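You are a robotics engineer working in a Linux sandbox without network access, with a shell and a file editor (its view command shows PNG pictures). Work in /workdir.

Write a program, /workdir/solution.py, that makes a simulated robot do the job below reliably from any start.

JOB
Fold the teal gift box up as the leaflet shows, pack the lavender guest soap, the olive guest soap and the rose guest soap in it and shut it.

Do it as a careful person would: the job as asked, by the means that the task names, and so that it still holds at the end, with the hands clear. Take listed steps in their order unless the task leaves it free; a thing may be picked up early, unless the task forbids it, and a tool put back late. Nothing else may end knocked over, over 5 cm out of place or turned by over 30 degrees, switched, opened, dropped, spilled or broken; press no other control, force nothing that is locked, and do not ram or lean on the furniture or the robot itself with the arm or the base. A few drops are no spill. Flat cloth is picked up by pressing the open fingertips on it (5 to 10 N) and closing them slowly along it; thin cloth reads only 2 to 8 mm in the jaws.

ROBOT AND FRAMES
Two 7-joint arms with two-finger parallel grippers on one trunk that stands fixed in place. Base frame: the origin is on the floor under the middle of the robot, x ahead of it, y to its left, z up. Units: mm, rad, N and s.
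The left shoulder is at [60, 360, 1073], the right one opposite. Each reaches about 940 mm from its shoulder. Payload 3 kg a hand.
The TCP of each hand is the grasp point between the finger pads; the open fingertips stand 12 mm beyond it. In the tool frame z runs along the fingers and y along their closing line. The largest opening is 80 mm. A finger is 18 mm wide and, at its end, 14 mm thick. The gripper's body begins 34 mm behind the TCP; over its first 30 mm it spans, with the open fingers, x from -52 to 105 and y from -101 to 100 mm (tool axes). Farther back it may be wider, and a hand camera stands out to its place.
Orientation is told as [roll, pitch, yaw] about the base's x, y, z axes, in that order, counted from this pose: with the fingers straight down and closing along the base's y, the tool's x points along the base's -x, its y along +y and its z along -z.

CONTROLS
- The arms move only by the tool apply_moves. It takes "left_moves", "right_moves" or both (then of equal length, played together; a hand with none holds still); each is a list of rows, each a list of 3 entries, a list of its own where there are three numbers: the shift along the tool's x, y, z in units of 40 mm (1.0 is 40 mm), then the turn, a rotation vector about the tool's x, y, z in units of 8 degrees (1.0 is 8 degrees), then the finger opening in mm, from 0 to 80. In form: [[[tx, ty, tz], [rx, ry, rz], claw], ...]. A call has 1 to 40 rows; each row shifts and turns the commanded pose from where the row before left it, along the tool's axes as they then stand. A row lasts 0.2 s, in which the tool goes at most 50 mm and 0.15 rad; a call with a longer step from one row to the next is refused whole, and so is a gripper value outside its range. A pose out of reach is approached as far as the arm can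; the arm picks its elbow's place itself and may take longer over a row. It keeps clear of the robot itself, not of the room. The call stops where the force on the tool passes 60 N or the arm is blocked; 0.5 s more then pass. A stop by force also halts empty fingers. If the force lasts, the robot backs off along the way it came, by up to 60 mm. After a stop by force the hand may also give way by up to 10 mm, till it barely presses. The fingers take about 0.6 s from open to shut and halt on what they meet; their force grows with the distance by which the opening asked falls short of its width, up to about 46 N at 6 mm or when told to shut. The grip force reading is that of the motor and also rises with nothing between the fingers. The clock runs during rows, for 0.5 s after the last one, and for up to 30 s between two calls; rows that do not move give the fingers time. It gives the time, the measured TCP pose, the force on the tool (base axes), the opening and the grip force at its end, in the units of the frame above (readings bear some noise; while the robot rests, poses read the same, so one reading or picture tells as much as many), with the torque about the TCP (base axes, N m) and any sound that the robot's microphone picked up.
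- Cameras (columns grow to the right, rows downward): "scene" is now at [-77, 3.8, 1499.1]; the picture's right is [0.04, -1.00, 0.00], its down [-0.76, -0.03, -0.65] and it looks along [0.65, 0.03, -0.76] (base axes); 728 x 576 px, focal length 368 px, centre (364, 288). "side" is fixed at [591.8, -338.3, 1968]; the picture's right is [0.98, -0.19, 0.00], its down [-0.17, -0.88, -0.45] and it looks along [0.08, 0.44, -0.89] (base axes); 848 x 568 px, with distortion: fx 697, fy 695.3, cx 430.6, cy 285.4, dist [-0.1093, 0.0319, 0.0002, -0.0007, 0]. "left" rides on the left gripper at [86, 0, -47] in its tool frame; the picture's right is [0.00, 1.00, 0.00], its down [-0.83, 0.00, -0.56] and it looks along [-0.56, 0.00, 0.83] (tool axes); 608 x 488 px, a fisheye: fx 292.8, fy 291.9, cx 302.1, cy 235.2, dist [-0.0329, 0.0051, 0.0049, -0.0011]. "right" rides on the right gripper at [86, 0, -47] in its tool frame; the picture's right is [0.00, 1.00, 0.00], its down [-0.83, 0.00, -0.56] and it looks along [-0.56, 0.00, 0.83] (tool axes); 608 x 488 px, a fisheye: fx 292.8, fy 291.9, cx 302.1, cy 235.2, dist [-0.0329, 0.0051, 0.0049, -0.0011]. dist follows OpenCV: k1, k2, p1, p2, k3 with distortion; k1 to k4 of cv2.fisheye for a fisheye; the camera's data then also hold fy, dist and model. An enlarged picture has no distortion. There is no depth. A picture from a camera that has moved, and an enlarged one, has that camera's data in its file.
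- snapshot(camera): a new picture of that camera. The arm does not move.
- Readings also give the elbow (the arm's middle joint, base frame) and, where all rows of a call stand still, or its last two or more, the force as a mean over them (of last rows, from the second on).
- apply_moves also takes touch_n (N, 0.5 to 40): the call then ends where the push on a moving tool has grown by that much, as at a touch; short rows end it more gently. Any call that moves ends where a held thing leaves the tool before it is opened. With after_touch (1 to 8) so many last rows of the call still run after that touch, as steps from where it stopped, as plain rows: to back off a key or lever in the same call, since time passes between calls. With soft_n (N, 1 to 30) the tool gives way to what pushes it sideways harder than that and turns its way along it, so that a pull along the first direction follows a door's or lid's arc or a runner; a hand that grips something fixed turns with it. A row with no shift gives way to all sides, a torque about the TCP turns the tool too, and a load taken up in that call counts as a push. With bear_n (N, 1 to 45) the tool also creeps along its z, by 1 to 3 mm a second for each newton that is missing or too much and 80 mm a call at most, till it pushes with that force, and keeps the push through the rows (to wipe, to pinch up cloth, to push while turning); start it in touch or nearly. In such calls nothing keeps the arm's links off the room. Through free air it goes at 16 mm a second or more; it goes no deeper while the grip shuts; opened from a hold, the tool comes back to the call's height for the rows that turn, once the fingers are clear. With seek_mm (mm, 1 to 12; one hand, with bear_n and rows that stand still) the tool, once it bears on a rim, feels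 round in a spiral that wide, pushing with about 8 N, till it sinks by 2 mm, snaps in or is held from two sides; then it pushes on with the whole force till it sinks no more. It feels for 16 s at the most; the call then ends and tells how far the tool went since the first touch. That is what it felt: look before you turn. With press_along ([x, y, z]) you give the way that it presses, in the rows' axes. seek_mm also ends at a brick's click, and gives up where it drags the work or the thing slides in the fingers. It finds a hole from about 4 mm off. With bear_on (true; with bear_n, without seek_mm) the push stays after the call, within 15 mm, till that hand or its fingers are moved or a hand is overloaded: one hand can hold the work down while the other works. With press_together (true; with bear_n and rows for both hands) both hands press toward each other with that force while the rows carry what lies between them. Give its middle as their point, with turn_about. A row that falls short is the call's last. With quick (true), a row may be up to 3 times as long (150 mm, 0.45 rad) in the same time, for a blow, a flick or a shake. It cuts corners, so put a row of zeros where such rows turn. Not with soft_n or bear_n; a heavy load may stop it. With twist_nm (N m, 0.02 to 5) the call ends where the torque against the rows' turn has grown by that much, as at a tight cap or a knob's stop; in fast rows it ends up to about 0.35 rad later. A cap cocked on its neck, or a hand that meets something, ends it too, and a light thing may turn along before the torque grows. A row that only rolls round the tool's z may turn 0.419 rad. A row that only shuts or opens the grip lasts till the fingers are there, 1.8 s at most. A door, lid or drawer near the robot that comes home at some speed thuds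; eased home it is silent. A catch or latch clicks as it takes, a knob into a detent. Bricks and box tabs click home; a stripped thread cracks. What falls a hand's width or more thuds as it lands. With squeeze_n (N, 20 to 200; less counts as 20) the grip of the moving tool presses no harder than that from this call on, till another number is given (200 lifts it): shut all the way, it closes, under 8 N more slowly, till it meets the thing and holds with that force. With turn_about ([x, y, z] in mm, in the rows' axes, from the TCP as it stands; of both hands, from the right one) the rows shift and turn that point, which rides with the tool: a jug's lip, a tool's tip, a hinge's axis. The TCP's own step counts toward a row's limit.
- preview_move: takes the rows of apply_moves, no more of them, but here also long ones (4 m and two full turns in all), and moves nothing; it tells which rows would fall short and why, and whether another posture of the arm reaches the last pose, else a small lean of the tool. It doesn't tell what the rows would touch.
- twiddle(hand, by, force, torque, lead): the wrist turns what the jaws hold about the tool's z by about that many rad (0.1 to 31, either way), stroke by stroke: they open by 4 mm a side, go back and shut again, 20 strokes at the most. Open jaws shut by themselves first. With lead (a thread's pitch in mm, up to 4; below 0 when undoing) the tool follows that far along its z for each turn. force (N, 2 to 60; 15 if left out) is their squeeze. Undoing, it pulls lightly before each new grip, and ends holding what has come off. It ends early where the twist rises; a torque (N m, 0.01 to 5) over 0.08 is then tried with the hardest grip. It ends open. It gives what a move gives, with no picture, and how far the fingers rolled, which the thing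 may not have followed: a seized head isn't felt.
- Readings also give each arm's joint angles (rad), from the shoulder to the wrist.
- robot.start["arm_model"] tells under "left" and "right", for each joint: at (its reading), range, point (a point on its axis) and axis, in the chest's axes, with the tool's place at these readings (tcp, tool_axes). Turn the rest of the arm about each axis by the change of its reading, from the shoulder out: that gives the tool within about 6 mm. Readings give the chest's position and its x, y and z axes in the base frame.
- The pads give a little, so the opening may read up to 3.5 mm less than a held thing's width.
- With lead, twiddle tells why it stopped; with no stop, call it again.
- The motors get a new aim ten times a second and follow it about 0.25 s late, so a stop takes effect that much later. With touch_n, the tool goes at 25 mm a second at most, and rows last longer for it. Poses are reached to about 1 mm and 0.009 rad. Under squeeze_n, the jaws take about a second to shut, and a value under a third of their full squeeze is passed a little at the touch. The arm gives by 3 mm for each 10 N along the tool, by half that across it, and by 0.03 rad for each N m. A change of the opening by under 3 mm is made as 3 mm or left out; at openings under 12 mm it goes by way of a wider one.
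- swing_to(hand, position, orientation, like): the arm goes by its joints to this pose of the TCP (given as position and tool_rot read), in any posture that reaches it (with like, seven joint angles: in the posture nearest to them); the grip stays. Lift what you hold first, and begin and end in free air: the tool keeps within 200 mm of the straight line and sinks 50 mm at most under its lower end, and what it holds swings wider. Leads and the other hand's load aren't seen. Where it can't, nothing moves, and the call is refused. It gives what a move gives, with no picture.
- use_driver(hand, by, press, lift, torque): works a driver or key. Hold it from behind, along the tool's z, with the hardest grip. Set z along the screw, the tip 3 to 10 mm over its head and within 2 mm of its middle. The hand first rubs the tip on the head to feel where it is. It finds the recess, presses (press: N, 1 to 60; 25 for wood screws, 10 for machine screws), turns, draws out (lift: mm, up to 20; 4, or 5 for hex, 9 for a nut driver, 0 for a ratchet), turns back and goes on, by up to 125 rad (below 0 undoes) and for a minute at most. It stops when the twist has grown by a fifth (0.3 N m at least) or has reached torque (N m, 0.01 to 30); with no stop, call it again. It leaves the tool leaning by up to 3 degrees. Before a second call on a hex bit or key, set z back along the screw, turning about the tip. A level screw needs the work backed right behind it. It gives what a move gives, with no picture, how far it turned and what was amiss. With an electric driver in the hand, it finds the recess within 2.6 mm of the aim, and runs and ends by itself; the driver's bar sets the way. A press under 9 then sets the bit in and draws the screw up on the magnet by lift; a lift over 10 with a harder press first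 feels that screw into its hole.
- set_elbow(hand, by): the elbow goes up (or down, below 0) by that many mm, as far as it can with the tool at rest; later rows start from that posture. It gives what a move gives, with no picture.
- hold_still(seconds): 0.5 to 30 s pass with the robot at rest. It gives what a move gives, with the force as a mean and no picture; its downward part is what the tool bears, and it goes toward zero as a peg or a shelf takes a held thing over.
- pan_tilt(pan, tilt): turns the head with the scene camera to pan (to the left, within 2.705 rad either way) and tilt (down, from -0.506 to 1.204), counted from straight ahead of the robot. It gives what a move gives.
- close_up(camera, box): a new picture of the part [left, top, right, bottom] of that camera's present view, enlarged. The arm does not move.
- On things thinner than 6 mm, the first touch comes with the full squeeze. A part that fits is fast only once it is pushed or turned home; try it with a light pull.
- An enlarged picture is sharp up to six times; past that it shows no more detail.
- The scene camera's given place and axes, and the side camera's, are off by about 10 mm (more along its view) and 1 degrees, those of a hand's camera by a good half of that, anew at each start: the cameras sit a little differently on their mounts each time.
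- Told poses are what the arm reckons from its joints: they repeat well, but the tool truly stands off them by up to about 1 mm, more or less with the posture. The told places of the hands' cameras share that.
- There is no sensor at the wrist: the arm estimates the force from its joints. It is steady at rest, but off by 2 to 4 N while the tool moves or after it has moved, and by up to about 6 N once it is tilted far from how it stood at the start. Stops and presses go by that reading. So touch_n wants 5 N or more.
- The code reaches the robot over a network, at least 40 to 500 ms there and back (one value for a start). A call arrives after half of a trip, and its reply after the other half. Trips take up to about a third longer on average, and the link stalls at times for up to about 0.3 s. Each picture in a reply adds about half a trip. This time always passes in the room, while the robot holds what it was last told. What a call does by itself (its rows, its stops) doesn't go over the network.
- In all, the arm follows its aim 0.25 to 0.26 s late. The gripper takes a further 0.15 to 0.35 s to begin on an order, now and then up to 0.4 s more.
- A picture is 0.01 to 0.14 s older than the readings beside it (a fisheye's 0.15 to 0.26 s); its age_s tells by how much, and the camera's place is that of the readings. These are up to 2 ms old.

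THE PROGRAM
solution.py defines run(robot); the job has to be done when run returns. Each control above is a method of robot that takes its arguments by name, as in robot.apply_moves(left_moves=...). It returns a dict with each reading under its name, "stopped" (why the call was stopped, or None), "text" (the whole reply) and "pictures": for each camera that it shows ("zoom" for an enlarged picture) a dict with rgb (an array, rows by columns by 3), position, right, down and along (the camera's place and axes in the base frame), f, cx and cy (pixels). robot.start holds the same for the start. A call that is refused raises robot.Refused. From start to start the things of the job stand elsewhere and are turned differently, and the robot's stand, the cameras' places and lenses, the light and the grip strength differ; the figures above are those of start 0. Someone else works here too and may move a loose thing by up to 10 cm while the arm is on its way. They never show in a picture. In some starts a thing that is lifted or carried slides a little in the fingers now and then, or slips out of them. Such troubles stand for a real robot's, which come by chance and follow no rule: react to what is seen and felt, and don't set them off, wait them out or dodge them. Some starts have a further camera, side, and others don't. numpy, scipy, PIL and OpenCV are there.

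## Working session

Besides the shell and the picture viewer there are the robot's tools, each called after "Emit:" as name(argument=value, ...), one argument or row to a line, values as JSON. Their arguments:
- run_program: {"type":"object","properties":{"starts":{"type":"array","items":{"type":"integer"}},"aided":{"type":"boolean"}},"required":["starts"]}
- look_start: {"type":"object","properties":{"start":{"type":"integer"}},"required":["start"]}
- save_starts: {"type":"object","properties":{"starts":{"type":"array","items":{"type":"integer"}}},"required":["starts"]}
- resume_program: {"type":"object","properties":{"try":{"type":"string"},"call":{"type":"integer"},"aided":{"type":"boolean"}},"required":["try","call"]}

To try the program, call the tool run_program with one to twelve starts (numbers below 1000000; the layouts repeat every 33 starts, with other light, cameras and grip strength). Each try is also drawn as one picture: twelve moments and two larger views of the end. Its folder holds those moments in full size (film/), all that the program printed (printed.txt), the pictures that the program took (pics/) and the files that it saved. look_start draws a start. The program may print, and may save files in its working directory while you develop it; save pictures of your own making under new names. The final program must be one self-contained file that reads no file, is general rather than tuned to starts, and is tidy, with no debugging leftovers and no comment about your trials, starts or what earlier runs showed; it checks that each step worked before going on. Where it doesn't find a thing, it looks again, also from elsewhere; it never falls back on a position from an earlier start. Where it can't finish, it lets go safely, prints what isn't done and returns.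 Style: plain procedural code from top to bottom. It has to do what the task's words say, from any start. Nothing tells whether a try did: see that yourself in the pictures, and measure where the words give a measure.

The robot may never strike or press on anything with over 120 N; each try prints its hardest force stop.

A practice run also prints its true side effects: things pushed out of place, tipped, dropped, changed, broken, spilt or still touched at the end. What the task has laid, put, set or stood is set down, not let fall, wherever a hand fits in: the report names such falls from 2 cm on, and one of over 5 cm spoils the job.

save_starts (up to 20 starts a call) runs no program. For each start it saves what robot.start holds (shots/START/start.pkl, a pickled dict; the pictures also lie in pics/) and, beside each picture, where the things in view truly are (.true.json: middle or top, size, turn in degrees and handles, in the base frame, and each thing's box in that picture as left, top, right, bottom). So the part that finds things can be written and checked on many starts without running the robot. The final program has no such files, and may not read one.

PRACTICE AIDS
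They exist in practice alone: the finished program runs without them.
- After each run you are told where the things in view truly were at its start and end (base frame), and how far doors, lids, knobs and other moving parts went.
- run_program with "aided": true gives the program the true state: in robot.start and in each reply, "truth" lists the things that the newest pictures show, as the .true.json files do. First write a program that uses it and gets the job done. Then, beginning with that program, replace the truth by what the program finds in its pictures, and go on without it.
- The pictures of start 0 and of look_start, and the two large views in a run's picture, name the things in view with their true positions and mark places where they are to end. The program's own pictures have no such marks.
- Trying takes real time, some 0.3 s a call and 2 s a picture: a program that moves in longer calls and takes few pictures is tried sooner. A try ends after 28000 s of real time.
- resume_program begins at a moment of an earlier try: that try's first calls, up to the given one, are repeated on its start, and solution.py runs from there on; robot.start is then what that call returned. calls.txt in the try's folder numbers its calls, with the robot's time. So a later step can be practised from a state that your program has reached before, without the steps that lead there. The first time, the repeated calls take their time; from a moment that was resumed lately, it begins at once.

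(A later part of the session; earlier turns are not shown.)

```bash
cd /workdir && sed -n 1080,1611p solution.py
```

```text
    for force in (22, 25, 28, 31, 34, 34):
        if move("right", backing(30, 0, 36), step=3, touch_n=force):
            break
        move("right", backing(41, 38, 36, 4), backing(39, 35, 36), step=3, touch_n=30)
    else:
        raise Stuck("the inner wall does not go down over the ears")
    # The robot may stop by itself where the inner wall's edge slides off the finger's pad.
    for _ in range(4):
        if move("right", backing(16, 0, 27), step=3, touch_n=25):
            break
    rise("left", 100)
    for _ in range(3):
        if move("right", backing(12, -6, 27), backing(15, -6, 27), step=3, touch_n=25):
            break
    else:
        raise Stuck("the inner wall does not go down to the floor")
    # The tabs drag on the floor. Rocking the hand as it squeezes lifts the inner wall and lets them slide.
    for _ in range(6):
        move("right", *[backing(16, lean, 0) for lean in (-6, -6, -6, -6, -3, 0, 3, 6, 6)])
        if S.read["right_gripper_width"] < 10.5:
            break
    if not 5 < S.read["right_gripper_width"] < 16:
        raise Stuck("the fingers did not get the front wall")
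    move("right", backing(15, 0, 0))
    press_on("left", (-42, FRONT, RIM + 3), outward("left", 12), 0, 30)
    # With a light squeeze the fingers slide down the front wall and draw the inner wall along.
    grip("right", 0, squeeze_n=20)
    for z in (12, 9, 6, 5, 5, 5, 5):
        if S.clicks < 2:
            move("right", *[backing(z, lean, 0) for lean in (0, -3, -6, -3, 0)])
    grip("right", 30, squeeze_n=200)
    rise("right", 100)
    look()
    if S.clicks < 2 or S.box["front wall"] < 80:
        raise Stuck("the tabs did not click home")
    S.box.update({name: 90 for name in PANELS if name.endswith(("side", "ear", "top", "inner wall", "front wall"))})


# ---------------------------------------------------------------- back wall, wings and flap

SHUT = {"back wall": 90, "lid": 90, "flap": 90}
SHUT_SIZE = (197.4, 127.7, 52.4)
TUCKED_IN = 25  # with the flap behind the front wall, the lid stands out of the box's outline by less than this


def on_front_wall(heading, opening, height=30):
    return spot((0, FRONT, height), attitude(heading), opening, within=tray_frame())


def take_tray(heading):
    """Takes the box by its front wall."""
    travel("left", on_front_wall(heading, 40, 70))
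    go("left", on_front_wall(heading, 40), step=8, touch_n=8)
    if not 6 < grip("left", 0) < 14:
        raise Stuck("the fingers did not get the front wall")


def carry_tray(heading, goal):
    """Slides, turns and tips the box that the left hand holds."""
    changes = {key: value - S.box[key] for key, value in goal.items()}
    most_in_a_row = {"x": 15, "y": 15, "yaw": 4, "back wall": 4, "tipped": 0.04}
    rows = int(max(abs(change) / most_in_a_row[key] for key, change in changes.items())) + 1
    states, path = [], []
    for left_to_go in np.linspace(1, 0, rows + 1)[1:]:
        S.box.update({key: goal[key] - left_to_go * change for key, change in changes.items()})
        states.append(dict(S.box))
        path.append(on_front_wall(heading, 0))
    if not move("left", *path) or S.read["left_gripper_width"] < 6:
        S.box.update(states[np.argmin([length(pose[:3, 3] - tool("left")[:3, 3]) for pose, _ in path])])
        S.unchecked["tipped"] = 1
        raise Stuck("the box was not carried all the way")


def leave_tray(heading):
    """Lets go of the box and presses the inner wall down, which carrying the box by it draws up a little."""
    grip("left", 40)
    go("left", on_front_wall(heading, 40, 75), step=12)
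    if not S.box["tipped"]:
        press_on("left", (0, FRONT + 2, RIM), attitude(heading), 0, 30)
        wait(4)
    look()


def bring_tray(needs):
    """Brings the box to a place that suits the next stage of the work."""
    x, y, yaw = best_place(needs)
    turn = wrap(yaw - S.box["yaw"])
    heading = min((0, 180), key=lambda h: abs(wrap(wrist_turn("left", on_front_wall(h, 0)[0]) + turn / 2)))
    take_tray(heading)
    if needs["tipped"]:
        S.box["back wall"] = BACK_BEND
    carry_tray(heading, {"x": x, "y": y, "yaw": S.box["yaw"] + turn, "tipped": needs["tipped"]})
    leave_tray(heading)


def fold_back_wall():
    """Tips the tray up against the back wall, which the table holds, and sets it back on its floor."""
    take_tray(180)
    S.unchecked["back wall"] = BACK_BEND
    carry_tray(180, {"tipped": 1, "back wall": 92})
    wait(3)
    carry_tray(180, {"tipped": 0, "back wall": BACK_BEND})
    leave_tray(180)
    if S.box["back wall"] < BACK_BEND - 12:
        raise Stuck("the back wall did not stay folded")


def fold_wing(hand):
    side = side_of(hand)
    name = "left wing" if side < 0 else "right wing"
    hold_down(other(hand), 63, 196, 12, 20)
    fold_panel(hand, name, (side * 92, 189, 0), 90 - 90 * side, 40, (90, 90), 7, 170, 5)


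def fold_flap():
    """Leaves the flap short of square, so that it will press against the front wall and hold the lid shut."""
    hold_down("left", 12, 148, 8, 36, 30)
    heading = 90 - 90 * side_of("right")
    fold_panel("right", "flap", (side_of("right") * 60, 222.7, 0), 90, 40, (heading, heading), 8, 120, 1)


def tuck_flap():
    """The left hand pushes the lid over while the right one first holds the box and then bends the flap in."""
    def along(angle):
        return np.array([0, cos(angle), sin(angle)])

    def behind_lid(angle, shift=(0, 0, 0)):
        opening, lean = np.interp(angle, [70, 110], [0, 80]), np.interp(angle, [163, 178], [38, 25])
        point = BACK_CREASE + np.interp(angle, [40, 75], [155, 128]) * along(angle)
        if angle > 90:
            point = LID_CREASE + 80 * along(angle)
        return spot(point + CARD / 2 * along(angle - 90) + shift, attitude(180, (0, lean)), opening,
                    (0, -opening / 2 - FINGER_THICKNESS, TIP[2]))

    def on_flap(lid, flap, gap=CARD / 2):
        point = LID_CREASE + 113 * along(lid) + 21 * along(lid + flap) + gap * along(lid + flap - 90)
        return spot(point, axes, 50, corner)

    axes, corner = attitude(270, (0, -33)), (-FINGER_HALF_WIDTH, 0, TIP[2])
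    travel("right", spot((0, FRONT, clear_height()), axes, 50), elbow_out=False)
    press_on("right", (0, FRONT - 0.5, RIM), axes, 50, 15, corner)
    first = min(S.box["back wall"] - 9, 80)
    travel("left", behind_lid(first, (0, 15, 0)))
    go("left", *[behind_lid(angle) for angle in np.linspace(first, 90, 20)], touch_n=15)
    go("left", *[behind_lid(angle) for angle in range(94, 130, 5)], touch_n=15)
    move("right", shifted("right", 10 * UP))
    S.aim["right"] = tool("right")
    go("right", shifted("right", (0, -45, 11)), step=12)
    go("left", *[behind_lid(angle) for angle in range(134, 151, 4)], touch_n=15)
    go("right", on_flap(150, 60, 45), on_flap(150, 60, 6), step=8)
    angles = [*np.linspace((150, 60), (152, 112), 12), *np.linspace((153, 112), (163, 112), 8)]
    play({"left": [behind_lid(lid) for lid, _ in angles], "right": [on_flap(*both) for both in angles]})
    go("right", shifted("right", (0, -60, 30)), step=20)
    park("right")
    move("left", *[behind_lid(angle) for angle in range(166, 179, 3)], touch_n=15)
    wait(6)
    go("left", shifted("left", (0, 15, 25)), shifted("left", (0, 130, 35)), step=8)


def lid_excess():
    """Finds the box as if it were shut, and gives how far its card stands out of that outline."""
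    rise("left", 200)
    wait(3)
    park(*HANDS)
    block = {**S.box, "z": S.box["z"] + RIM / 2, "size": SHUT_SIZE}
    view = close_up(np.vstack(block_faces(block)), 60)
    size = scale(view, middle_of(block))
    slit = np.ones((2 * int(5 / size) + 1,) * 2)  # covers the lettering and the dark gap round the lid
    field = cv2.morphologyEx(box_field(view), cv2.MORPH_CLOSE, slit)
    if fit(view, field, partial(block_faces, block), place_unknowns(block), 30) < 0.4:
        return np.inf
    inside = silhouette(view, block_faces(block)) > 0
    parts = cv2.connectedComponents(broad_parts(field > 0, 5) | inside)[1]
    excess = distance_from(inside, size)[parts == parts[inside].max()].max()
    if excess < TUCKED_IN:
        S.box.update(SHUT, x=block["x"], y=block["y"], yaw=block["yaw"])
    return excess


def shut_lid():
    S.unchecked.update(SHUT)
    if S.box["back wall"] + S.box["lid"] < 160:
        tuck_flap()
    excess = lid_excess()
    for force in (15, 18, 21):
        if excess > TUCKED_IN:
            break
        travel("left", spot((0, -35, RIM + 45), attitude(90), 60))
        move("left", spot((0, -35, RIM + 1), attitude(90), 60), step=4, touch_n=force)
        wait(4)
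        excess = lid_excess()
        if excess < 3:
            return
    raise Stuck("the lid did not stay shut")


# ---------------------------------------------------------------- the soaps

# Tints are the logarithms of red and of blue over green.
SOAPS = {"lavender": (0.15, 0.31), "olive": (-0.28, -0.25), "rose": (0.31, 0.13)}
LOOKALIKES = {"lavender": ["rose"], "olive": [], "rose": ["lavender"]}
SURROUNDINGS = [(0.17, -0.25), (0.18, -0.5), (0, 0), (-0.67, 0), (-0.35, 0)]  # wood, grey things and the box
OVEREXPOSED = 248
SOAP_SIZES = [(60, 36, 21), (60, 21, 36)]
BOARD_THICKNESS = 10
BETWEEN_EARS = 30  # farther from the box's middle, opening fingers would wedge against a back ear


def in_box(point):
    return (abs(carried(np.linalg.inv(ground_frame()), point)[:2]) < (90, 52)).all()


def tint_of(rgb):
    return np.log((rgb[..., ::2] + 4) / (rgb[..., 1:2] + 4))


def colour_cast(view):
    """The tint in which a view shows grey. The whole room, as the scene camera shows it, is taken to be grey.

    The table tells how another camera differs from that one. Half of what it tells is put down to its gloss.
    """
    bare = MAP_CORNER + CELL * np.argwhere((S.inside > 30) & (S.room > 60))[::5, ::-1]
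    bare = np.insert(bare.astype(float), 2, S.box["z"], -1)
    table = np.vstack([sample(each.rgb, project(each, bare)[None], 0) for each in (view, S.scene)])
    clear = ((table.min(-1) > 30) & (table.max(-1) < OVEREXPOSED) & (tealness(table) < 0)).all(0)
    differs = np.median(np.subtract(*tint_of(table[:, clear])), 0) if clear.any() else 0
    return np.median(tint_of(S.scene.rgb), (0, 1)) + differs / 2


def own_colour(view, tint, name, usual):
    """A soap's tint in this very view if it lies where it was last seen, else the usual one."""
    if name in S.soaps:
        top = tint[silhouette(view, block_faces(S.soaps[name])[:1]) > 0]
        if len(top) and length(np.median(top, 0) - usual) < 0.2:
            return np.median(top, 0)
    return usual


def likeness(tint, colour, other_soaps):
    """Above zero where a tint is nearer to this colour than to those of the surroundings and these soaps."""
    others = SURROUNDINGS + [SOAPS[name] for name in other_soaps]
    return (np.min([length(tint - rival) for rival in others], 0) - length(tint - colour)).astype(np.float32)


def soaps_near(point, radius):
    return {name for name, soap in S.soaps.items() if length((middle_of(soap) - point)[:2]) < radius}


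def soap_patches(view, name, shade):
    """The patches in a shade that may be this soap: the middle, the part in that shade, all of it and its field."""
    tint = tint_of(view.rgb) - colour_cast(view)
    glaring = (view.rgb[..., 0] > OVEREXPOSED) & (view.rgb[..., 2] > view.rgb[..., 1] - 6)
    tint[glaring, 0] = SOAPS["rose"][0]  # these places are redder than the camera can show
    like = likeness(tint, own_colour(view, tint, name, SOAPS[shade]), SOAPS.keys() - {shade}) > 0
    count, labels, stats, centres = cv2.connectedComponentsWithStats(broad_parts(like & (view.rgb.max(-1) > 40), 5))
    for label in sorted({*range(1, count)} - {*labels[[0, -1]].flat, *labels[:, [0, -1]].flat}):
        middle = seen_at(view, centres[label], S.box["z"] + 20)
        pixel = scale(view, middle)
        if pixel > 1.5 or not 700 < stats[label, cv2.CC_STAT_AREA] * pixel ** 2 < 6000:
            continue
        if mapped(S.inside, middle[:2]) < -20 or soaps_near(middle, 27) & {*LOOKALIKES[name]}:
            continue
        # A soap's shaded sides can have another soap's colour, so only its neighbours' colours bound it.
        core = labels == label
        field = likeness(tint, np.median(tint[core], 0), soaps_near(middle, 65) - {name, shade})
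        parts = cv2.connectedComponents(broad_parts((field > 0) | core, 5))[1]
        whole = parts == parts[core].max()
        if glaring[whole].mean() < 0.9:
            yield centres[label], core, whole, field


def fit_soap(view, centre, core, whole, field):
    """The soap that is most like a patch, after a score that is above zero where it is like enough."""
    best = (0, None)
    packed = in_box(seen_at(view, centre, S.box["z"] + 20))
    ground = S.box["z"] + (CARD if packed else BOARD_THICKNESS)
    blue = np.median(tint_of(view.rgb[core])[:, 1])
    for size, yaw in product(SOAP_SIZES, range(0, 180, 45)):
        soap = dict(zip("xyz", seen_at(view, centre, ground + size[2] / 2)), yaw=yaw, size=size, blue=blue)
        height = [] if view.camera == "scene" else [(soap, "z", 3)]
        score = fit(view, field, partial(block_faces, soap), place_unknowns(soap) + height, 16)
        score += overlap(view, block_faces(soap), whole) - 0.05 * SOAP_SIZES.index(size)
        top = silhouette(view, block_faces(soap)[:1]) > 0
        if core[top].sum() > top.sum() / 2:
            best = best_of([best, (score - (1.0 if packed else 1.25), soap)])
    return best


def spot_soap(view, name):
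    """The soap as a view shows it, or None. In glaring light it can have its lookalike's shade, but not its place."""
    for shade in [name] + LOOKALIKES[name]:
        _, soap = best_of([(0, None)] + [fit_soap(view, *patch) for patch in soap_patches(view, name, shade)])
        if soap:
            return soap
    return None


def soap_views(name):
    """Close views of the table, from where the soap was last seen outward, and then views from the hands."""
    park(*HANDS)
    tiles = np.mgrid[450:1000:250, -750:800:250].reshape(2, -1).T
    tiles = tiles[mapped(S.inside, tiles) > -100]
    last = middle_of(S.soaps[name])[:2] if name in S.soaps else box_place()[:2]
    for tile in [last] + sorted(tiles, key=lambda tile: length(tile - last)):
        yield close_up(np.array([[*tile, S.box["z"]]]), 210)
    for beside_box in ((0, 0, 0), (150, -60, 0), (0, -150, 0)):
        yield view_from_above("right", carried(ground_frame(), beside_box), turn=90, height=200)
    yield from (view for view in views_of_the_table() if view.camera != "scene")


def find_soap(name):
    for view in soap_views(name):
        soap = spot_soap(view, name)
        if soap:
            S.soaps[name] = soap
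            return middle_of(soap)
    raise Stuck(f"the {name} soap is not to be seen")


def map_soaps():
    """Adds the soaps to the map of the table, in which they may not stand out. The bluer lookalike is lavender."""
    taken = np.zeros(S.room.shape, np.uint8)
    for name in SOAPS:
        find_soap(name)
        outline = (block_faces(S.soaps[name])[0][:, :2] - MAP_CORNER) / CELL
        cv2.fillConvexPoly(taken, np.round(outline).astype(np.int32), 1)
    S.room = np.minimum(S.room, distance_from(taken > 0) + 2 * CELL)
    if S.soaps["rose"]["blue"] > S.soaps["lavender"]["blue"]:
        S.soaps.update(rose=S.soaps["lavender"], lavender=S.soaps["rose"])
    park(*HANDS)


def arm_stretch(hand, pose):
    """The distance from the shoulder to the wrist."""
    out = carried(pose, (0, 0, -207)) - [*SHOULDER[hand], S.read["chest position"][2]]
    return np.hypot(out @ pose[:3, 2], length(out @ pose[:3, :2]) - 88)


def crowding(pose, opening, points):
    """How far these points reach into the hand or into a margin round it."""
    x, y, z = carried(np.linalg.inv(pose), points).T
    behind_tips = TIP[2] - z
    thickness = np.interp(behind_tips, [0, 34], [FINGER_THICKNESS, 25.5])
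    fingers = [FINGER_HALF_WIDTH - abs(x), opening / 2 + thickness - abs(y), behind_tips]
    palm = [35 - abs(x), 102 - abs(y), behind_tips - 46]
    camera = [81 - abs(x - 29), 45 - abs(y), behind_tips - 46]
    return max(0, 4 + np.min([fingers, palm, camera], 1).max())


def choose_grasp(name, hands):
    """The grasp on a soap that keeps clearest of other things and is as upright as the arm's reach allows."""
    soap, grasps = S.soaps[name], []
    faces = box_faces() + [block_faces(S.soaps[other_name])[0] for other_name in S.soaps if other_name != name]
    edges = np.vstack([np.linspace(face, np.roll(face, 1, 0), 20).reshape(-1, 3) for face in faces])
    edges = edges[np.argsort(length(edges - middle_of(soap)))[:1500]]
    places = {depth: free_place(name, depth / 2) for depth in soap["size"][:2]}
    for turn, lean, sideways, gap in product((-90, 90, 0, 180), range(-8, 41, 4), range(-12, 13, 4), (20, 9)):
        width, depth = soap["size"][:2] if turn % 180 else soap["size"][1::-1]
        height = max(8 - soap["size"][2] / 2, soap["size"][2] / 2 - 16) + abs(lean) / 12
        aside = places[depth] - np.clip(places[depth], -BETWEEN_EARS, BETWEEN_EARS)
        aside = np.clip(aside, 6 - depth / 2, depth / 2 - 6)
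        pose, opening = spot((aside, 0, height), attitude(0, (-lean, sideways)), width + gap,
                             within=frame(middle_of(soap), (soap["yaw"] + turn) * UP))
        cost = abs(lean) + 2 * abs(sideways) + 12 * crowding(pose, opening, edges) - 2.5 * width - gap
        for hand in hands:
            stretch, twist = arm_stretch(hand, pose), abs(wrist_turn(hand, pose))
            strain = 5 * max(0, stretch - 698) + 5 * max(0, twist - 150) + twist / 60 + stretch / 50
            grasps.append(SimpleNamespace(cost=cost + strain, hand=hand, pose=pose, opening=opening, lean=lean,
                                          size=(depth, width, soap["size"][2])))
    return min(grasps, key=lambda grasp: grasp.cost)


def short_of(grasp, distance, opening=None):
    return grasp.pose @ frame((0, 0, -distance)), grasp.opening if opening is None else opening


def holds(grasp):
    width = S.read[grasp.hand + "_gripper_width"]
    return width > 17 and abs(width - grasp.size[1]) < 17


def take_soap(name):
    """Looks at the soap from close by and takes it."""
    for _ in range(4):
        grasp = choose_grasp(name, HANDS)
        park(other(grasp.hand))
        travel(grasp.hand, short_of(grasp, 90, 80), elbow_out=False)
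        soap = spot_soap(snapshot(grasp.hand), name)
        if soap is None:
            break
        earlier, S.soaps[name] = grasp, soap
        grasp = choose_grasp(name, [grasp.hand])
        if length(grasp.pose[:3, 3] - earlier.pose[:3, 3]) > 25:
            continue
        travel(grasp.hand, short_of(grasp, 70), 70)
        go(grasp.hand, short_of(grasp, 45))
        if not move(grasp.hand, short_of(grasp, 0), step=5, touch_n=8):
            move(grasp.hand, shifted(grasp.hand, 2 * UP))
            if length(tool(grasp.hand)[:3, 3] - grasp.pose[:3, 3]) > 8:
                raise Stuck(f"the fingers did not get down beside the {name} soap")
        grip(grasp.hand, 0)
        if not holds(grasp):
            raise Stuck(f"the fingers did not get the {name} soap")
        grasp.middle = carried(np.linalg.inv(tool(grasp.hand)), middle_of(soap)) * [1, 0, 1]
        return grasp
    raise Stuck(f"the {name} soap is not where it was seen")


def free_place(name, half_width):
    """The x in the box at which a soap keeps clear of the other soaps, and of the sides where the wings go."""
    places = np.arange(half_width - 80, 81 - half_width)
    gaps = [np.full(len(places), 6)]
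    for other_name, soap in S.soaps.items():
        if other_name != name and in_box(middle_of(soap)):
            x = carried(np.linalg.inv(ground_frame()), block_faces(soap)[0])[:, 0]
            gaps.append(np.maximum(x.min() - places, places - x.max()) - half_width)
    return places[np.argmax(np.min(gaps, 0) - np.maximum(abs(places) - 42, 0) / 5 + places / 100)]


def lay_soap(name, grasp):
    """Carries the held soap low over the front wall and sets it down in the box."""
    def over(heading, height):
        return spot((x, 7, height), attitude(heading), 0, grasp.middle)

    # A soap that was taken at a slant comes down on one edge and settles away from the camera.
    hand, lean, (half_width, _, half_height) = grasp.hand, grasp.lean, np.array(grasp.size) / 2
    x = free_place(name, half_width) - half_width * (1 - cos(lean)) * np.sign(lean) - half_height * sin(lean)
    hang = half_height * cos(lean) + half_width * abs(sin(lean))
    low = RIM + hang + 10
    go(hand, (tool(hand) @ frame((0, 0, -30)), 0), step=10)
    behind_box = where(hand)[1] > 30
    travel(hand, over(heading_of(tool(hand)[:3, 0]) - S.box["yaw"], low), None if behind_box else low)
    travel(hand, over(180, low), RIM)
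    if not holds(grasp):
        raise Stuck(f"the {name} soap slipped out of the fingers")
    move(hand, over(180, CARD + hang - 1), step=4, touch_n=10)
    if not holds(grasp) or where(hand, grasp.middle)[2] > hang + 30:
        raise Stuck(f"the {name} soap was not set down in the box")
    if box_has_moved():
        raise Stuck("the box is no longer where it was seen")
    S.soaps[name].update(zip("xyz", carried(tool(hand), grasp.middle)), yaw=S.box["yaw"] + 90)
    width = S.read[hand + "_gripper_width"]
    grip(hand, min(80, width + 6))
    move(hand, shifted(hand, 20 * UP), step=5)
    if grip(hand, width - 14) > width - 8:
        raise Stuck("the box came up with the fingers")
    rise(hand, 85)


def pack_soap(name):
    """Lays a soap in the box. One that has fallen in is taken up once more to be set in its place."""
    for other_name in sorted(SOAPS.keys() - S.settled - {name}):
        find_soap(other_name)
    if in_box(find_soap(name)):
        if name in S.settled:
            return
        S.settled.add(name)
    grasp = take_soap(name)
    try:
        lay_soap(name, grasp)
    except Stuck:
        grip(grasp.hand, S.opening[grasp.hand])
        if holds(grasp):
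            travel(grasp.hand, short_of(grasp, 90, 0))
            move(grasp.hand, short_of(grasp, 0, 0), step=5, touch_n=8)
        raise
    S.settled.add(name)
    look()
    if not in_box(find_soap(name)):
        raise Stuck(f"the {name} soap is not in the box")


def check_soaps():
    for name in SOAPS:
        pack_soap(name)


# ---------------------------------------------------------------- the job

def let_go():
    """Opens the hands where they are and draws them back."""
    for hand in sorted(HANDS, key=lambda hand: length(S.read[hand + "_ft_force"])):
        S.aim[hand] = tool(hand)
        width = S.read[hand + "_gripper_width"]
        if width > S.opening[hand] + 30:
            move(hand, shifted(hand, -where(hand)[2] * UP), step=4, touch_n=8)
        if width > S.opening[hand] + 2:
            grip(hand, min(80, width + 20))
        if where(hand)[2] < 170:
            move(hand, (tool(hand) @ frame((0, 0, -45)), S.opening[hand]), step=10)
            grip(hand, 80)
            rise(hand, 120)


def attempt(step, *arguments):
    """Does a step, and where that fails lets go, looks at the box again and starts the step anew."""
    for tries_left in (3, 2, 1, 0):
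        try:
            if tries_left < 3 and step is not survey:
                look()
            return step(*arguments)
        except (Stuck, S.robot.Refused) as trouble:
            print(f"{step.__name__}: {trouble}")
            let_go()
            if tries_left == 0:
                raise


def run(robot):
    S.robot, S.read, S.arm_model = robot, robot.start, robot.start["arm_model"]
    S.clicks, S.unchecked, S.edge_error, S.failed_pushes, S.soaps, S.settled = 0, {}, {}, [], {}, set()
    S.opening, S.height_error = dict.fromkeys(HANDS, 80), dict.fromkeys(HANDS, 0)
    S.aim = {hand: tool(hand) for hand in HANDS}
    S.box = dict.fromkeys([*PANELS, "x", "y", "yaw", "tipped"], 0.0)
    S.box["z"] = min(tool(hand)[2, 3] for hand in HANDS) - 240
    steps = [("finding the flat box", survey), ("finding the soaps", map_soaps),
             ("bringing the box within reach", place_blank)]
    steps += [(f"folding the {hand} side", fold_side, hand) for hand in HANDS]
    steps += [(f"folding the {hand} ears", fold_ears, hand) for hand in HANDS]
    steps += [("rolling the front wall", roll_front), ("turning the box", bring_tray, FOR_LID),
              ("folding the back wall", fold_back_wall), ("laying the lid on the table", bring_tray, FOR_WINGS)]
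    steps += [("folding a wing", fold_wing, hand) for hand in HANDS]
    steps += [("folding the flap", fold_flap), ("standing the box on its floor", bring_tray, FOR_LID)]
    steps += [(f"packing the {name} soap", pack_soap, name) for name in SOAPS]
    steps += [("checking that all soaps are in", check_soaps), ("shutting the lid", shut_lid)]
    for number, (_, *step) in enumerate(steps):
        try:
            attempt(*step)
        except (Stuck, robot.Refused):
            print("Not done:", ", ".join(words for words, *_ in steps[number:]))
            return
    print("The box is folded, packed and shut.")
```

Emit:
run_program(
  starts=[1012,1013,1014,1015,1016,1017,1018,1019,1020,1021,1022,1023],
  aided=false,
)

```text
start 1012: the program ran to its end; ended at 1219 s after 543 calls; force stops 0; side effects: none; picture: runs/091_start1012/film.png
truly, at the start (base frame, mm): teal gift box middle [651.0, 140.0, 751.0], turned -52.0 degrees; lavender guest soap middle [664.0, -140.0, 770.0], turned -70.0 degrees; teal gift box inside top [653.0, 141.0, 752.0], turned -52.0 degrees; olive guest soap middle [733.0, -119.0, 770.0], turned -73.0 degrees; rose guest soap middle [801.0, -98.0, 770.0], turned -76.0 degrees; teal gift box left front ear middle [508.0, 182.0, 751.0], turned to -0.0 degrees (shut 90.0, open 0.0); teal gift box left side middle [577.0, 235.0, 751.0], turned to 0.0 degrees (shut 90.0, open 0.0); teal gift box front wall middle [584.0, 88.0, 751.0], turned to -0.0 degrees (shut 90.0, open 0.0); teal gift box wall top middle [562.0, 71.0, 751.0], turned to -0.0 degrees (shut 90.0, open 0.0); teal gift box inner wall middle [541.0, 54.0, 751.0], turned to -0.0 degrees (shut 90.0, open 0.0); teal gift box right front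 ear middle [656.0, -9.0, 751.0], turned to -0.0 degrees (shut 90.0, open 0.0); teal gift box left back ear middle [645.0, 288.0, 751.0], turned to 0.0 degrees (shut 90.0, open 0.0); soap drying board middle [733.0, -119.0, 754.0], turned -73.0 degrees; teal gift box back wall middle [719.0, 193.0, 751.0], turned to -0.0 degrees (shut 90.0, open 0.0); hand towel middle [680.0, -446.0, 1182.0], its own corners [[561.0, -468.0, 1054.0], [798.0, -439.0, 1056.0], [792.0, -416.0, 1064.0], [562.0, -457.0, 1065.0]], 6% lying open; teal gift box right side middle [726.0, 45.0, 751.0], turned to 0.0 degrees (shut 90.0, open 0.0)
truly, at the end (base frame, mm): teal gift box middle [561.0, 94.0, 751.0], turned 4.0 degrees; lavender guest soap middle [602.0, 103.0, 763.0], turned -87.0 degrees; teal gift box inside top [561.0, 95.0, 752.0], turned 4.0 degrees; olive guest soap middle [560.0, 102.0, 763.0], turned -87.0 degrees; rose guest soap middle [520.0, 98.0, 763.0], turned 93.0 degrees; hand towel middle [680.0, -446.0, 1182.0], its own corners [[561.0, -468.0, 1054.0], [798.0, -439.0, 1056.0], [792.0, -416.0, 1064.0], [562.0, -457.0, 1065.0]], 6% lying open
truly, parts that move: teal gift box left front ear turns from 90 (shut) to 0 (open) degrees: -0 at the start, -0.8 to 130.8 on the way, 89.6 at the end; teal gift box left side turns from 90 (shut) to 0 (open) degrees: 0 at the start, 0 to 134.6 on the way, 89.7 at the end; teal gift box front wall turns from 90 (shut) to 0 (open) degrees: -0 at the start, -0 to 90.6 on the way, 89.4 at the end; teal gift box wall top turns from 90 (shut) to 0 (open) degrees: -0 at the start, -0 to 98 on the way, 91.5 at the end; teal gift box inner wall turns from 90 (shut) to 0 (open) degrees: -0 at the start, -0.9 to 111.7 on the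 way, 87.6 at the end; teal gift box right front ear turns from 90 (shut) to 0 (open) degrees: -0 at the start, -0.3 to 130.6 on the way, 89.6 at the end; teal gift box left back ear turns from 90 (shut) to 0 (open) degrees: 0 at the start, -0.8 to 149.6 on the way, 89.5 at the end; teal gift box back wall turns from 90 (shut) to 0 (open) degrees: -0 at the start, -0.5 to 90.5 on the way, 87.6 at the end
roll_front: the fingers did not get the front wall
The box is folded, packed and shut.

start 1013: the program ran to its end; ended at 1136 s after 515 calls; force stops 0; side effects: none; picture: runs/091_start1013/film.png
truly, at the start (base frame, mm): teal gift box middle [644.0, 248.0, 734.0], turned -87.0 degrees; lavender guest soap middle [740.0, 0.0, 753.0], turned 163.0 degrees; teal gift box inside top [645.0, 248.0, 735.0], turned -87.0 degrees; olive guest soap middle [715.0, -68.0, 753.0], turned 160.0 degrees; rose guest soap middle [690.0, -135.0, 753.0], turned 157.0 degrees; teal gift box inner wall middle [504.0, 240.0, 734.0], turned to -0.0 degrees (shut 90.0, open 0.0); teal gift box wall top middle [531.0, 241.0, 734.0], turned to -0.0 degrees (shut 90.0, open 0.0); teal gift box left front ear middle [550.0, 363.0, 734.0], turned to -0.0 degrees (shut 90.0, open 0.0); teal gift box front wall middle [558.0, 243.0, 734.0], turned to -0.0 degrees (shut 90.0, open 0.0); teal gift box left side middle [637.0, 368.0, 734.0], turned to 0.0 degrees (shut 90.0, open 0.0); teal gift box right front ear middle [563.0, 122.0, 734.0], turned to -0.0 degrees (shut 90.0, open 0.0); hand towel middle [666.0, -391.0, 1165.0], its own corners [[546.0, -408.0, 1037.0], [784.0, -388.0, 1039.0], [779.0, -365.0, 1047.0], [548.0, -396.0, 1048.0]], 6% lying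 open; soap drying board middle [715.0, -68.0, 737.0], turned 160.0 degrees; teal gift box right side middle [650.0, 127.0, 734.0], turned to 0.0 degrees (shut 90.0, open 0.0); teal gift box left back ear middle [722.0, 373.0, 734.0], turned to 0.0 degrees (shut 90.0, open 0.0); teal gift box back wall middle [729.0, 252.0, 734.0], turned to -0.0 degrees (shut 90.0, open 0.0)
truly, at the end (base frame, mm): teal gift box middle [553.0, 145.0, 734.0], turned 4.0 degrees; lavender guest soap middle [594.0, 154.0, 746.0], turned 93.0 degrees; teal gift box inside top [553.0, 147.0, 735.0], turned 4.0 degrees; olive guest soap middle [553.0, 151.0, 746.0], turned 93.0 degrees; rose guest soap middle [513.0, 151.0, 746.0], turned 94.0 degrees; hand towel middle [666.0, -391.0, 1165.0], its own corners [[546.0, -408.0, 1037.0], [784.0, -388.0, 1039.0], [779.0, -365.0, 1047.0], [548.0, -396.0, 1048.0]], 6% lying open; teal gift box left back ear middle [479.0, 198.0, 758.0], turned to 89.4 degrees (shut 90.0, open 0.0)
truly, parts that move: teal gift box inner wall turns from 90 (shut) to 0 (open) degrees: -0 at the start, -1.6 to 113.4 on the way, 87.3 at the end; teal gift box wall top turns from 90 (shut) to 0 (open) degrees: -0 at the start, -1 to 98.2 on the way, 91.9 at the end; teal gift box left front ear turns from 90 (shut) to 0 (open) degrees: -0 at the start, -0 to 126.5 on the way, 89.6 at the end; teal gift box front wall turns from 90 (shut) to 0 (open) degrees: -0 at the start, -0 to 90.5 on the way, 89.4 at the end; teal gift box left side turns from 90 (shut) to 0 (open) degrees: 0 at the start, 0 to 134.1 on the way, 89.7 at the end; teal gift box right front ear turns from 90 (shut) to 0 (open) degrees: -0 at the start, -0 to 131.4 on the way, 89.6 at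 the end; teal gift box right side turns from 90 (shut) to 0 (open) degrees: 0 at the start, 0 to 133.6 on the way, 89.7 at the end; teal gift box left back ear turns from 90 (shut) to 0 (open) degrees: 0 at the start, 0 to 149 on the way, 89.4 at the end
The box is folded, packed and shut.

start 1014: the program ran to its end; ended at 1109 s after 544 calls; force stops 0; side effects: none; picture: runs/091_start1014/film.png
truly, at the start (base frame, mm): teal gift box middle [554.0, 115.0, 750.0], turned -106.0 degrees; lavender guest soap middle [486.0, -263.0, 769.0], turned -18.0 degrees; teal gift box inside top [556.0, 114.0, 751.0], turned -106.0 degrees; olive guest soap middle [511.0, -196.0, 769.0], turned -21.0 degrees; rose guest soap middle [537.0, -128.0, 769.0], turned -24.0 degrees; teal gift box left side middle [587.0, 231.0, 750.0], turned to 0.0 degrees (shut 90.0, open 0.0); teal gift box left back ear middle [669.0, 207.0, 750.0], turned to 0.0 degrees (shut 90.0, open 0.0); hand towel middle [557.0, -469.0, 1181.0], its own corners [[436.0, -474.0, 1053.0], [675.0, -479.0, 1055.0], [672.0, -456.0, 1063.0], [439.0, -463.0, 1064.0]], 6% lying open; teal gift box left front ear middle [503.0, 255.0, 750.0], turned to -0.0 degrees (shut 90.0, open 0.0); teal gift box left lid wing middle [747.0, 173.0, 750.0], turned to 0.0 degrees (shut 90.0, open 0.0); teal gift box back wall middle [636.0, 91.0, 750.0], turned to -0.0 degrees (shut 90.0, open 0.0); soap drying board middle [511.0, -196.0, 753.0], turned -21.0 degrees; teal gift box front wall middle [472.0, 138.0, 750.0], turned to -0.0 degrees (shut 90.0, open 0.0); teal gift box lid middle [714.0, 69.0, 750.0], turned to -0.0 degrees (shut 90.0, open 0.0); teal gift box wall top middle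 [445.0, 146.0, 750.0], turned to -0.0 degrees (shut 90.0, open 0.0); teal gift box inner wall middle [419.0, 153.0, 750.0], turned to -0.0 degrees (shut 90.0, open 0.0)
truly, at the end (base frame, mm): teal gift box middle [520.0, 136.0, 750.0], turned 5.0 degrees; lavender guest soap middle [558.0, 149.0, 762.0], turned -86.0 degrees; teal gift box inside top [520.0, 138.0, 751.0], turned 5.0 degrees; olive guest soap middle [514.0, 144.0, 762.0], turned -87.0 degrees; rose guest soap middle [472.0, 142.0, 762.0], turned -86.0 degrees; hand towel middle [557.0, -469.0, 1181.0], its own corners [[436.0, -474.0, 1053.0], [675.0, -479.0, 1055.0], [672.0, -456.0, 1063.0], [439.0, -463.0, 1064.0]], 6% lying open; soap drying board middle [511.0, -196.0, 753.0], turned -21.0 degrees; teal gift box left back ear middle [446.0, 189.0, 774.0], turned to 89.4 degrees (shut 90.0, open 0.0); teal gift box back wall middle [515.0, 199.0, 774.0], turned to 87.7 degrees (shut 90.0, open 0.0)
truly, parts that move: teal gift box left side turns from 90 (shut) to 0 (open) degrees: 0 at the start, 0 to 132.8 on the way, 89.6 at the end; teal gift box left back ear turns from 90 (shut) to 0 (open) degrees: 0 at the start, 0 to 149.9 on the way, 89.4 at the end; teal gift box left front ear turns from 90 (shut) to 0 (open) degrees: -0 at the start, -0 to 134 on the way, 89.6 at the end; teal gift box left lid wing turns from 90 (shut) to 0 (open) degrees: 0 at the start, 0 to 168.9 on the way, 98.2 at the end; teal gift box back wall turns from 90 (shut) to 0 (open) degrees: -0 at the start, -0.7 to 90.5 on the way, 87.7 at the end; teal gift box front wall turns from 90 (shut) to 0 (open) degrees: -0 at the start, -0 to 96.4 on the way, 89.4 at the end; teal gift box lid turns from 90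 (shut) to 0 (open) degrees: -0 at the start, -0.5 to 94.7 on the way, 94.7 at the end; teal gift box wall top turns from 90 (shut) to 0 (open) degrees: -0 at the start, -0 to 89.5 on the way, 87.8 at the end
The box is folded, packed and shut.

start 1015: the program ran to its end; ended at 1155 s after 546 calls; force stops 0; side effects: none; picture: runs/091_start1015/film.png
truly, at the start (base frame, mm): teal gift box middle [676.0, 58.0, 736.0], turned 2.0 degrees; lavender guest soap middle [627.0, -171.0, 755.0], turned -170.0 degrees; teal gift box inside top [676.0, 60.0, 738.0], turned 2.0 degrees; olive guest soap middle [635.0, -243.0, 755.0], turned -173.0 degrees; rose guest soap middle [643.0, -314.0, 755.0], turned -176.0 degrees; hand towel middle [513.0, -522.0, 1168.0], its own corners [[394.0, -497.0, 1040.0], [624.0, -561.0, 1041.0], [628.0, -538.0, 1050.0], [400.0, -487.0, 1051.0]], 6% lying open; teal gift box lid middle [672.0, 224.0, 736.0], turned to -0.0 degrees (shut 90.0, open 0.0); teal gift box back wall middle [674.0, 144.0, 736.0], turned to -0.0 degrees (shut 90.0, open 0.0); teal gift box left lid wing middle [562.0, 224.0, 736.0], turned to 0.0 degrees (shut 90.0, open 0.0); teal gift box lid flap middle [670.0, 300.0, 736.0], turned to 0.0 degrees (shut 90.0, open 0.0); teal gift box left back ear middle [553.0, 140.0, 736.0], turned to 0.0 degrees (shut 90.0, open 0.0); teal gift box right lid wing middle [781.0, 230.0, 736.0], turned to 0.0 degrees (shut 90.0, open 0.0); teal gift box right back ear middle [794.0, 147.0, 736.0], turned to 0.0 degrees (shut 90.0, open 0.0); teal gift box left side middle [555.0, 55.0, 736.0], turned to 0.0 degrees (shut 90.0, open 0.0); soap drying board middle [635.0, -243.0, 740.0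], turned -173.0 degrees; teal gift box right side middle [797.0, 61.0, 736.0], turned to 0.0 degrees (shut 90.0, open 0.0)
truly, at the end (base frame, mm): teal gift box middle [609.0, 64.0, 736.0], turned -16.0 degrees; lavender guest soap middle [649.0, 61.0, 748.0], turned 74.0 degrees; teal gift box inside top [610.0, 66.0, 738.0], turned -16.0 degrees; olive guest soap middle [606.0, 73.0, 748.0], turned 75.0 degrees; rose guest soap middle [564.0, 84.0, 748.0], turned 74.0 degrees; hand towel middle [513.0, -522.0, 1168.0], its own corners [[394.0, -497.0, 1040.0], [624.0, -561.0, 1041.0], [628.0, -538.0, 1050.0], [400.0, -487.0, 1051.0]], 6% lying open
truly, parts that move: teal gift box lid turns from 90 (shut) to 0 (open) degrees: -0 at the start, -0.2 to 95.5 on the way, 95.5 at the end; teal gift box back wall turns from 90 (shut) to 0 (open) degrees: -0 at the start, -0.6 to 90.5 on the way, 87.6 at the end; teal gift box left lid wing turns from 90 (shut) to 0 (open) degrees: 0 at the start, -0.1 to 172 on the way, 99.9 at the end; teal gift box lid flap turns from 90 (shut) to 0 (open) degrees: 0 at the start, 0 to 115.3 on the way, 84.1 at the end; teal gift box left back ear turns from 90 (shut) to 0 (open) degrees: 0 at the start, 0 to 150.7 on the way, 89.4 at the end; teal gift box right lid wing turns from 90 (shut) to 0 (open) degrees: 0 at the start, 0 to 169.2 on the way, 98.3 at the end; teal gift box right back ear turns from 90 (shut) to 0 (open) degrees: 0 at the start, -0.1 to 150.5 on the way, 89.4 at the end; teal gift box left side turns from 90 (shut) to 0 (open) degrees: 0 at the start, 0 to 132.4 on the way, 89.8 at the end
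The box is folded, packed and shut.

start 1016: the program ran to its end; ended at 1034 s after 501 calls; force stops 0; side effects: none; picture: runs/091_start1016/film.png
truly, at the start (base frame, mm): teal gift box middle [621.0, 178.0, 736.0], turned -81.0 degrees; lavender guest soap middle [809.0, -26.0, 755.0], turned 136.0 degrees; teal gift box inside top [623.0, 178.0, 737.0], turned -81.0 degrees; olive guest soap middle [756.0, -75.0, 755.0], turned 133.0 degrees; rose guest soap middle [703.0, -124.0, 755.0], turned 130.0 degrees; hand towel middle [675.0, -394.0, 1167.0], its own corners [[555.0, -411.0, 1039.0], [793.0, -392.0, 1041.0], [789.0, -369.0, 1049.0], [557.0, -400.0, 1050.0]], 6% lying open; teal gift box left front ear middle [515.0, 282.0, 736.0], turned to -0.0 degrees (shut 90.0, open 0.0); teal gift box left side middle [601.0, 297.0, 736.0], turned to 0.0 degrees (shut 90.0, open 0.0); soap drying board middle [756.0, -75.0, 739.0], turned 133.0 degrees; teal gift box front wall middle [536.0, 164.0, 736.0], turned to -0.0 degrees (shut 90.0, open 0.0); teal gift box wall top middle [509.0, 159.0, 736.0], turned to -0.0 degrees (shut 90.0, open 0.0); teal gift box inner wall middle [483.0, 155.0, 736.0], turned to -0.0 degrees (shut 90.0, open 0.0); teal gift box left back ear middle [685.0, 311.0, 736.0], turned to 0.0 degrees (shut 90.0, open 0.0); teal gift box back wall middle [706.0, 192.0, 736.0], turned to -0.0 degrees (shut 90.0, open 0.0); teal gift box right front ear middle [555.0, 44.0, 736.0], turned to -0.0 degrees (shut 90.0, open 0.0); teal gift box right side middle [641.0, 59.0, 736.0], turned to 0.0 degrees (shut 90.0, open 0.0)
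truly, at the end (base frame, mm): teal gift box middle [570.0, 104.0, 736.0], turned 5.0 degrees; lavender guest soap middle [614.0, 114.0, 748.0], turned 93.0 degrees; teal gift box inside top [570.0, 106.0, 737.0], turned 5.0 degrees; olive guest soap middle [572.0, 111.0, 748.0], turned 94.0 degrees; rose guest soap middle [532.0, 108.0, 748.0], turned 94.0 degrees; hand towel middle [675.0, -394.0, 1167.0], its own corners [[555.0, -411.0, 1039.0], [793.0, -392.0, 1041.0], [789.0, -369.0, 1049.0], [557.0, -400.0, 1050.0]], 6% lying open
truly, parts that move: teal gift box left front ear turns from 90 (shut) to 0 (open) degrees: -0 at the start, -0 to 130.1 on the way, 89.6 at the end; teal gift box left side turns from 90 (shut) to 0 (open) degrees: 0 at the start, 0 to 133.6 on the way, 89.8 at the end; teal gift box front wall turns from 90 (shut) to 0 (open) degrees: -0 at the start, -0 to 90.5 on the way, 89.4 at the end; teal gift box wall top turns from 90 (shut) to 0 (open) degrees: -0 at the start, -0.9 to 97.5 on the way, 90.7 at the end; teal gift box inner wall turns from 90 (shut) to 0 (open) degrees: -0 at the start, -1.4 to 112.6 on the way, 88.4 at the end; teal gift box left back ear turns from 90 (shut) to 0 (open) degrees: 0 at the start, 0 to 149.8 on the way, 89.5 at the end; teal gift box back wall turns from 90 (shut) to 0 (open) degrees: -0 at the start, -0.6 to 90.5 on the way, 87.6 at the end; teal gift box right front ear turns from 90 (shut) to 0 (open) degrees: -0 at the start, -0 to 131.5 on the way, 89.6 at the end
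The box is folded, packed and shut.

start 1017: the program ran to its end; ended at 1119 s after 533 calls; force stops 0; side effects: none; picture: runs/091_start1017/film.png
truly, at the start (base frame, mm): teal gift box middle [548.0, 308.0, 739.0], turned -32.0 degrees; lavender guest soap middle [579.0, 71.0, 758.0], turned -102.0 degrees; teal gift box inside top [549.0, 309.0, 741.0], turned -32.0 degrees; olive guest soap middle [649.0, 52.0, 758.0], turned -105.0 degrees; rose guest soap middle [718.0, 33.0, 758.0], turned -108.0 degrees; hand towel middle [644.0, -289.0, 1171.0], its own corners [[525.0, -311.0, 1043.0], [762.0, -281.0, 1044.0], [756.0, -259.0, 1053.0], [526.0, -300.0, 1054.0]], 6% lying open; teal gift box left back ear middle [491.0, 444.0, 739.0], turned to 0.0 degrees (shut 90.0, open 0.0); teal gift box left lid wing middle [545.0, 509.0, 739.0], turned to 0.0 degrees (shut 90.0, open 0.0); teal gift box left side middle [446.0, 372.0, 739.0], turned to 0.0 degrees (shut 90.0, open 0.0); teal gift box back wall middle [594.0, 381.0, 739.0], turned to -0.0 degrees (shut 90.0, open 0.0); teal gift box lid middle [637.0, 449.0, 739.0], turned to -0.0 degrees (shut 90.0, open 0.0); teal gift box left front ear middle [400.0, 298.0, 739.0], turned to -0.0 degrees (shut 90.0, open 0.0); teal gift box lid flap middle [677.0, 513.0, 739.0], turned to 0.0 degrees (shut 90.0, open 0.0); teal gift box front wall middle [503.0, 235.0, 739.0], turned to -0.0 degrees (shut 90.0, open 0.0); teal gift box right back ear middle [695.0, 316.0, 739.0], turned to 0.0 degrees (shut 90.0, open 0.0); teal gift box wall top middle [488.0, 212.0, 739.0], turned to -0.0 degrees (shut 90.0, open 0.0)
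truly, at the end (base frame, mm): teal gift box middle [459.0, 244.0, 739.0], turned 4.0 degrees; lavender guest soap middle [499.0, 255.0, 751.0], turned -86.0 degrees; teal gift box inside top [459.0, 246.0, 741.0], turned 4.0 degrees; olive guest soap middle [457.0, 251.0, 751.0], turned -86.0 degrees; rose guest soap middle [416.0, 249.0, 751.0], turned -86.0 degrees; hand towel middle [644.0, -289.0, 1171.0], its own corners [[525.0, -311.0, 1043.0], [762.0, -281.0, 1044.0], [756.0, -259.0, 1053.0], [526.0, -300.0, 1054.0]], 6% lying open; teal gift box left back ear middle [385.0, 297.0, 763.0], turned to 89.5 degrees (shut 90.0, open 0.0); teal gift box back wall middle [455.0, 307.0, 764.0], turned to 87.6 degrees (shut 90.0, open 0.0); teal gift box lid middle [459.0, 251.0, 785.0], turned to 95.2 degrees (shut 90.0, open 0.0); teal gift box left lid wing middle [370.0, 243.0, 767.0], turned to 98.2 degrees (shut 90.0, open 0.0); teal gift box left side middle [363.0, 237.0, 764.0], turned to 89.7 degrees (shut 90.0, open 0.0); teal gift box right back ear middle [524.0, 308.0, 763.0], turned to 89.5 degrees (shut 90.0, open 0.0); teal gift box wall top middle [464.0, 186.0, 787.0], turned to 90.7 degrees (shut 90.0, open 0.0); teal gift box right lid wing middle [548.0, 256.0, 767.0], turned to 97.8 degrees (shut 90.0, open 0.0); teal gift box left front ear middle [397.0, 181.0, 764.0], turned to 89.6 degrees (shut 90.0, open 0.0); teal gift box right side middle [556.0, 252.0, 764.0], turned to 89.7 degrees (shut 90.0, open 0.0)
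truly, parts that move: teal gift box left back ear turns from 90 (shut) to 0 (open) degrees: 0 at the start, 0 to 151.6 on the way, 89.5 at the end; teal gift box left lid wing turns from 90 (shut) to 0 (open) degrees: 0 at the start, -0.1 to 171.4 on the way, 98.2 at the end; teal gift box left side turns from 90 (shut) to 0 (open) degrees: 0 at the start, 0 to 134.1 on the way, 89.7 at the end; teal gift box back wall turns from 90 (shut) to 0 (open) degrees: -0 at the start, -0.6 to 90.5 on the way, 87.6 at the end; teal gift box lid turns from 90 (shut) to 0 (open) degrees: -0 at the start, -0.4 to 95.2 on the way, 95.2 at the end; teal gift box left front ear turns from 90 (shut) to 0 (open) degrees: -0 at the start, -0.1 to 126.4 on the way, 89.6 at the end; teal gift box lid flap turns from 90 (shut) to 0 (open) degrees: 0 at the start, 0 to 116.1 on the way, 84.4 at the end; teal gift box front wall turns from 90 (shut) to 0 (open) degrees: -0 at the start, -0 to 90.8 on the way, 89.4 at the end
pack_soap: the fingers did not get the lavender soap
The box is folded, packed and shut.

start 1018: the program ran to its end; ended at 1115 s after 501 calls; force stops 0; side effects: none; picture: runs/091_start1018/film.png
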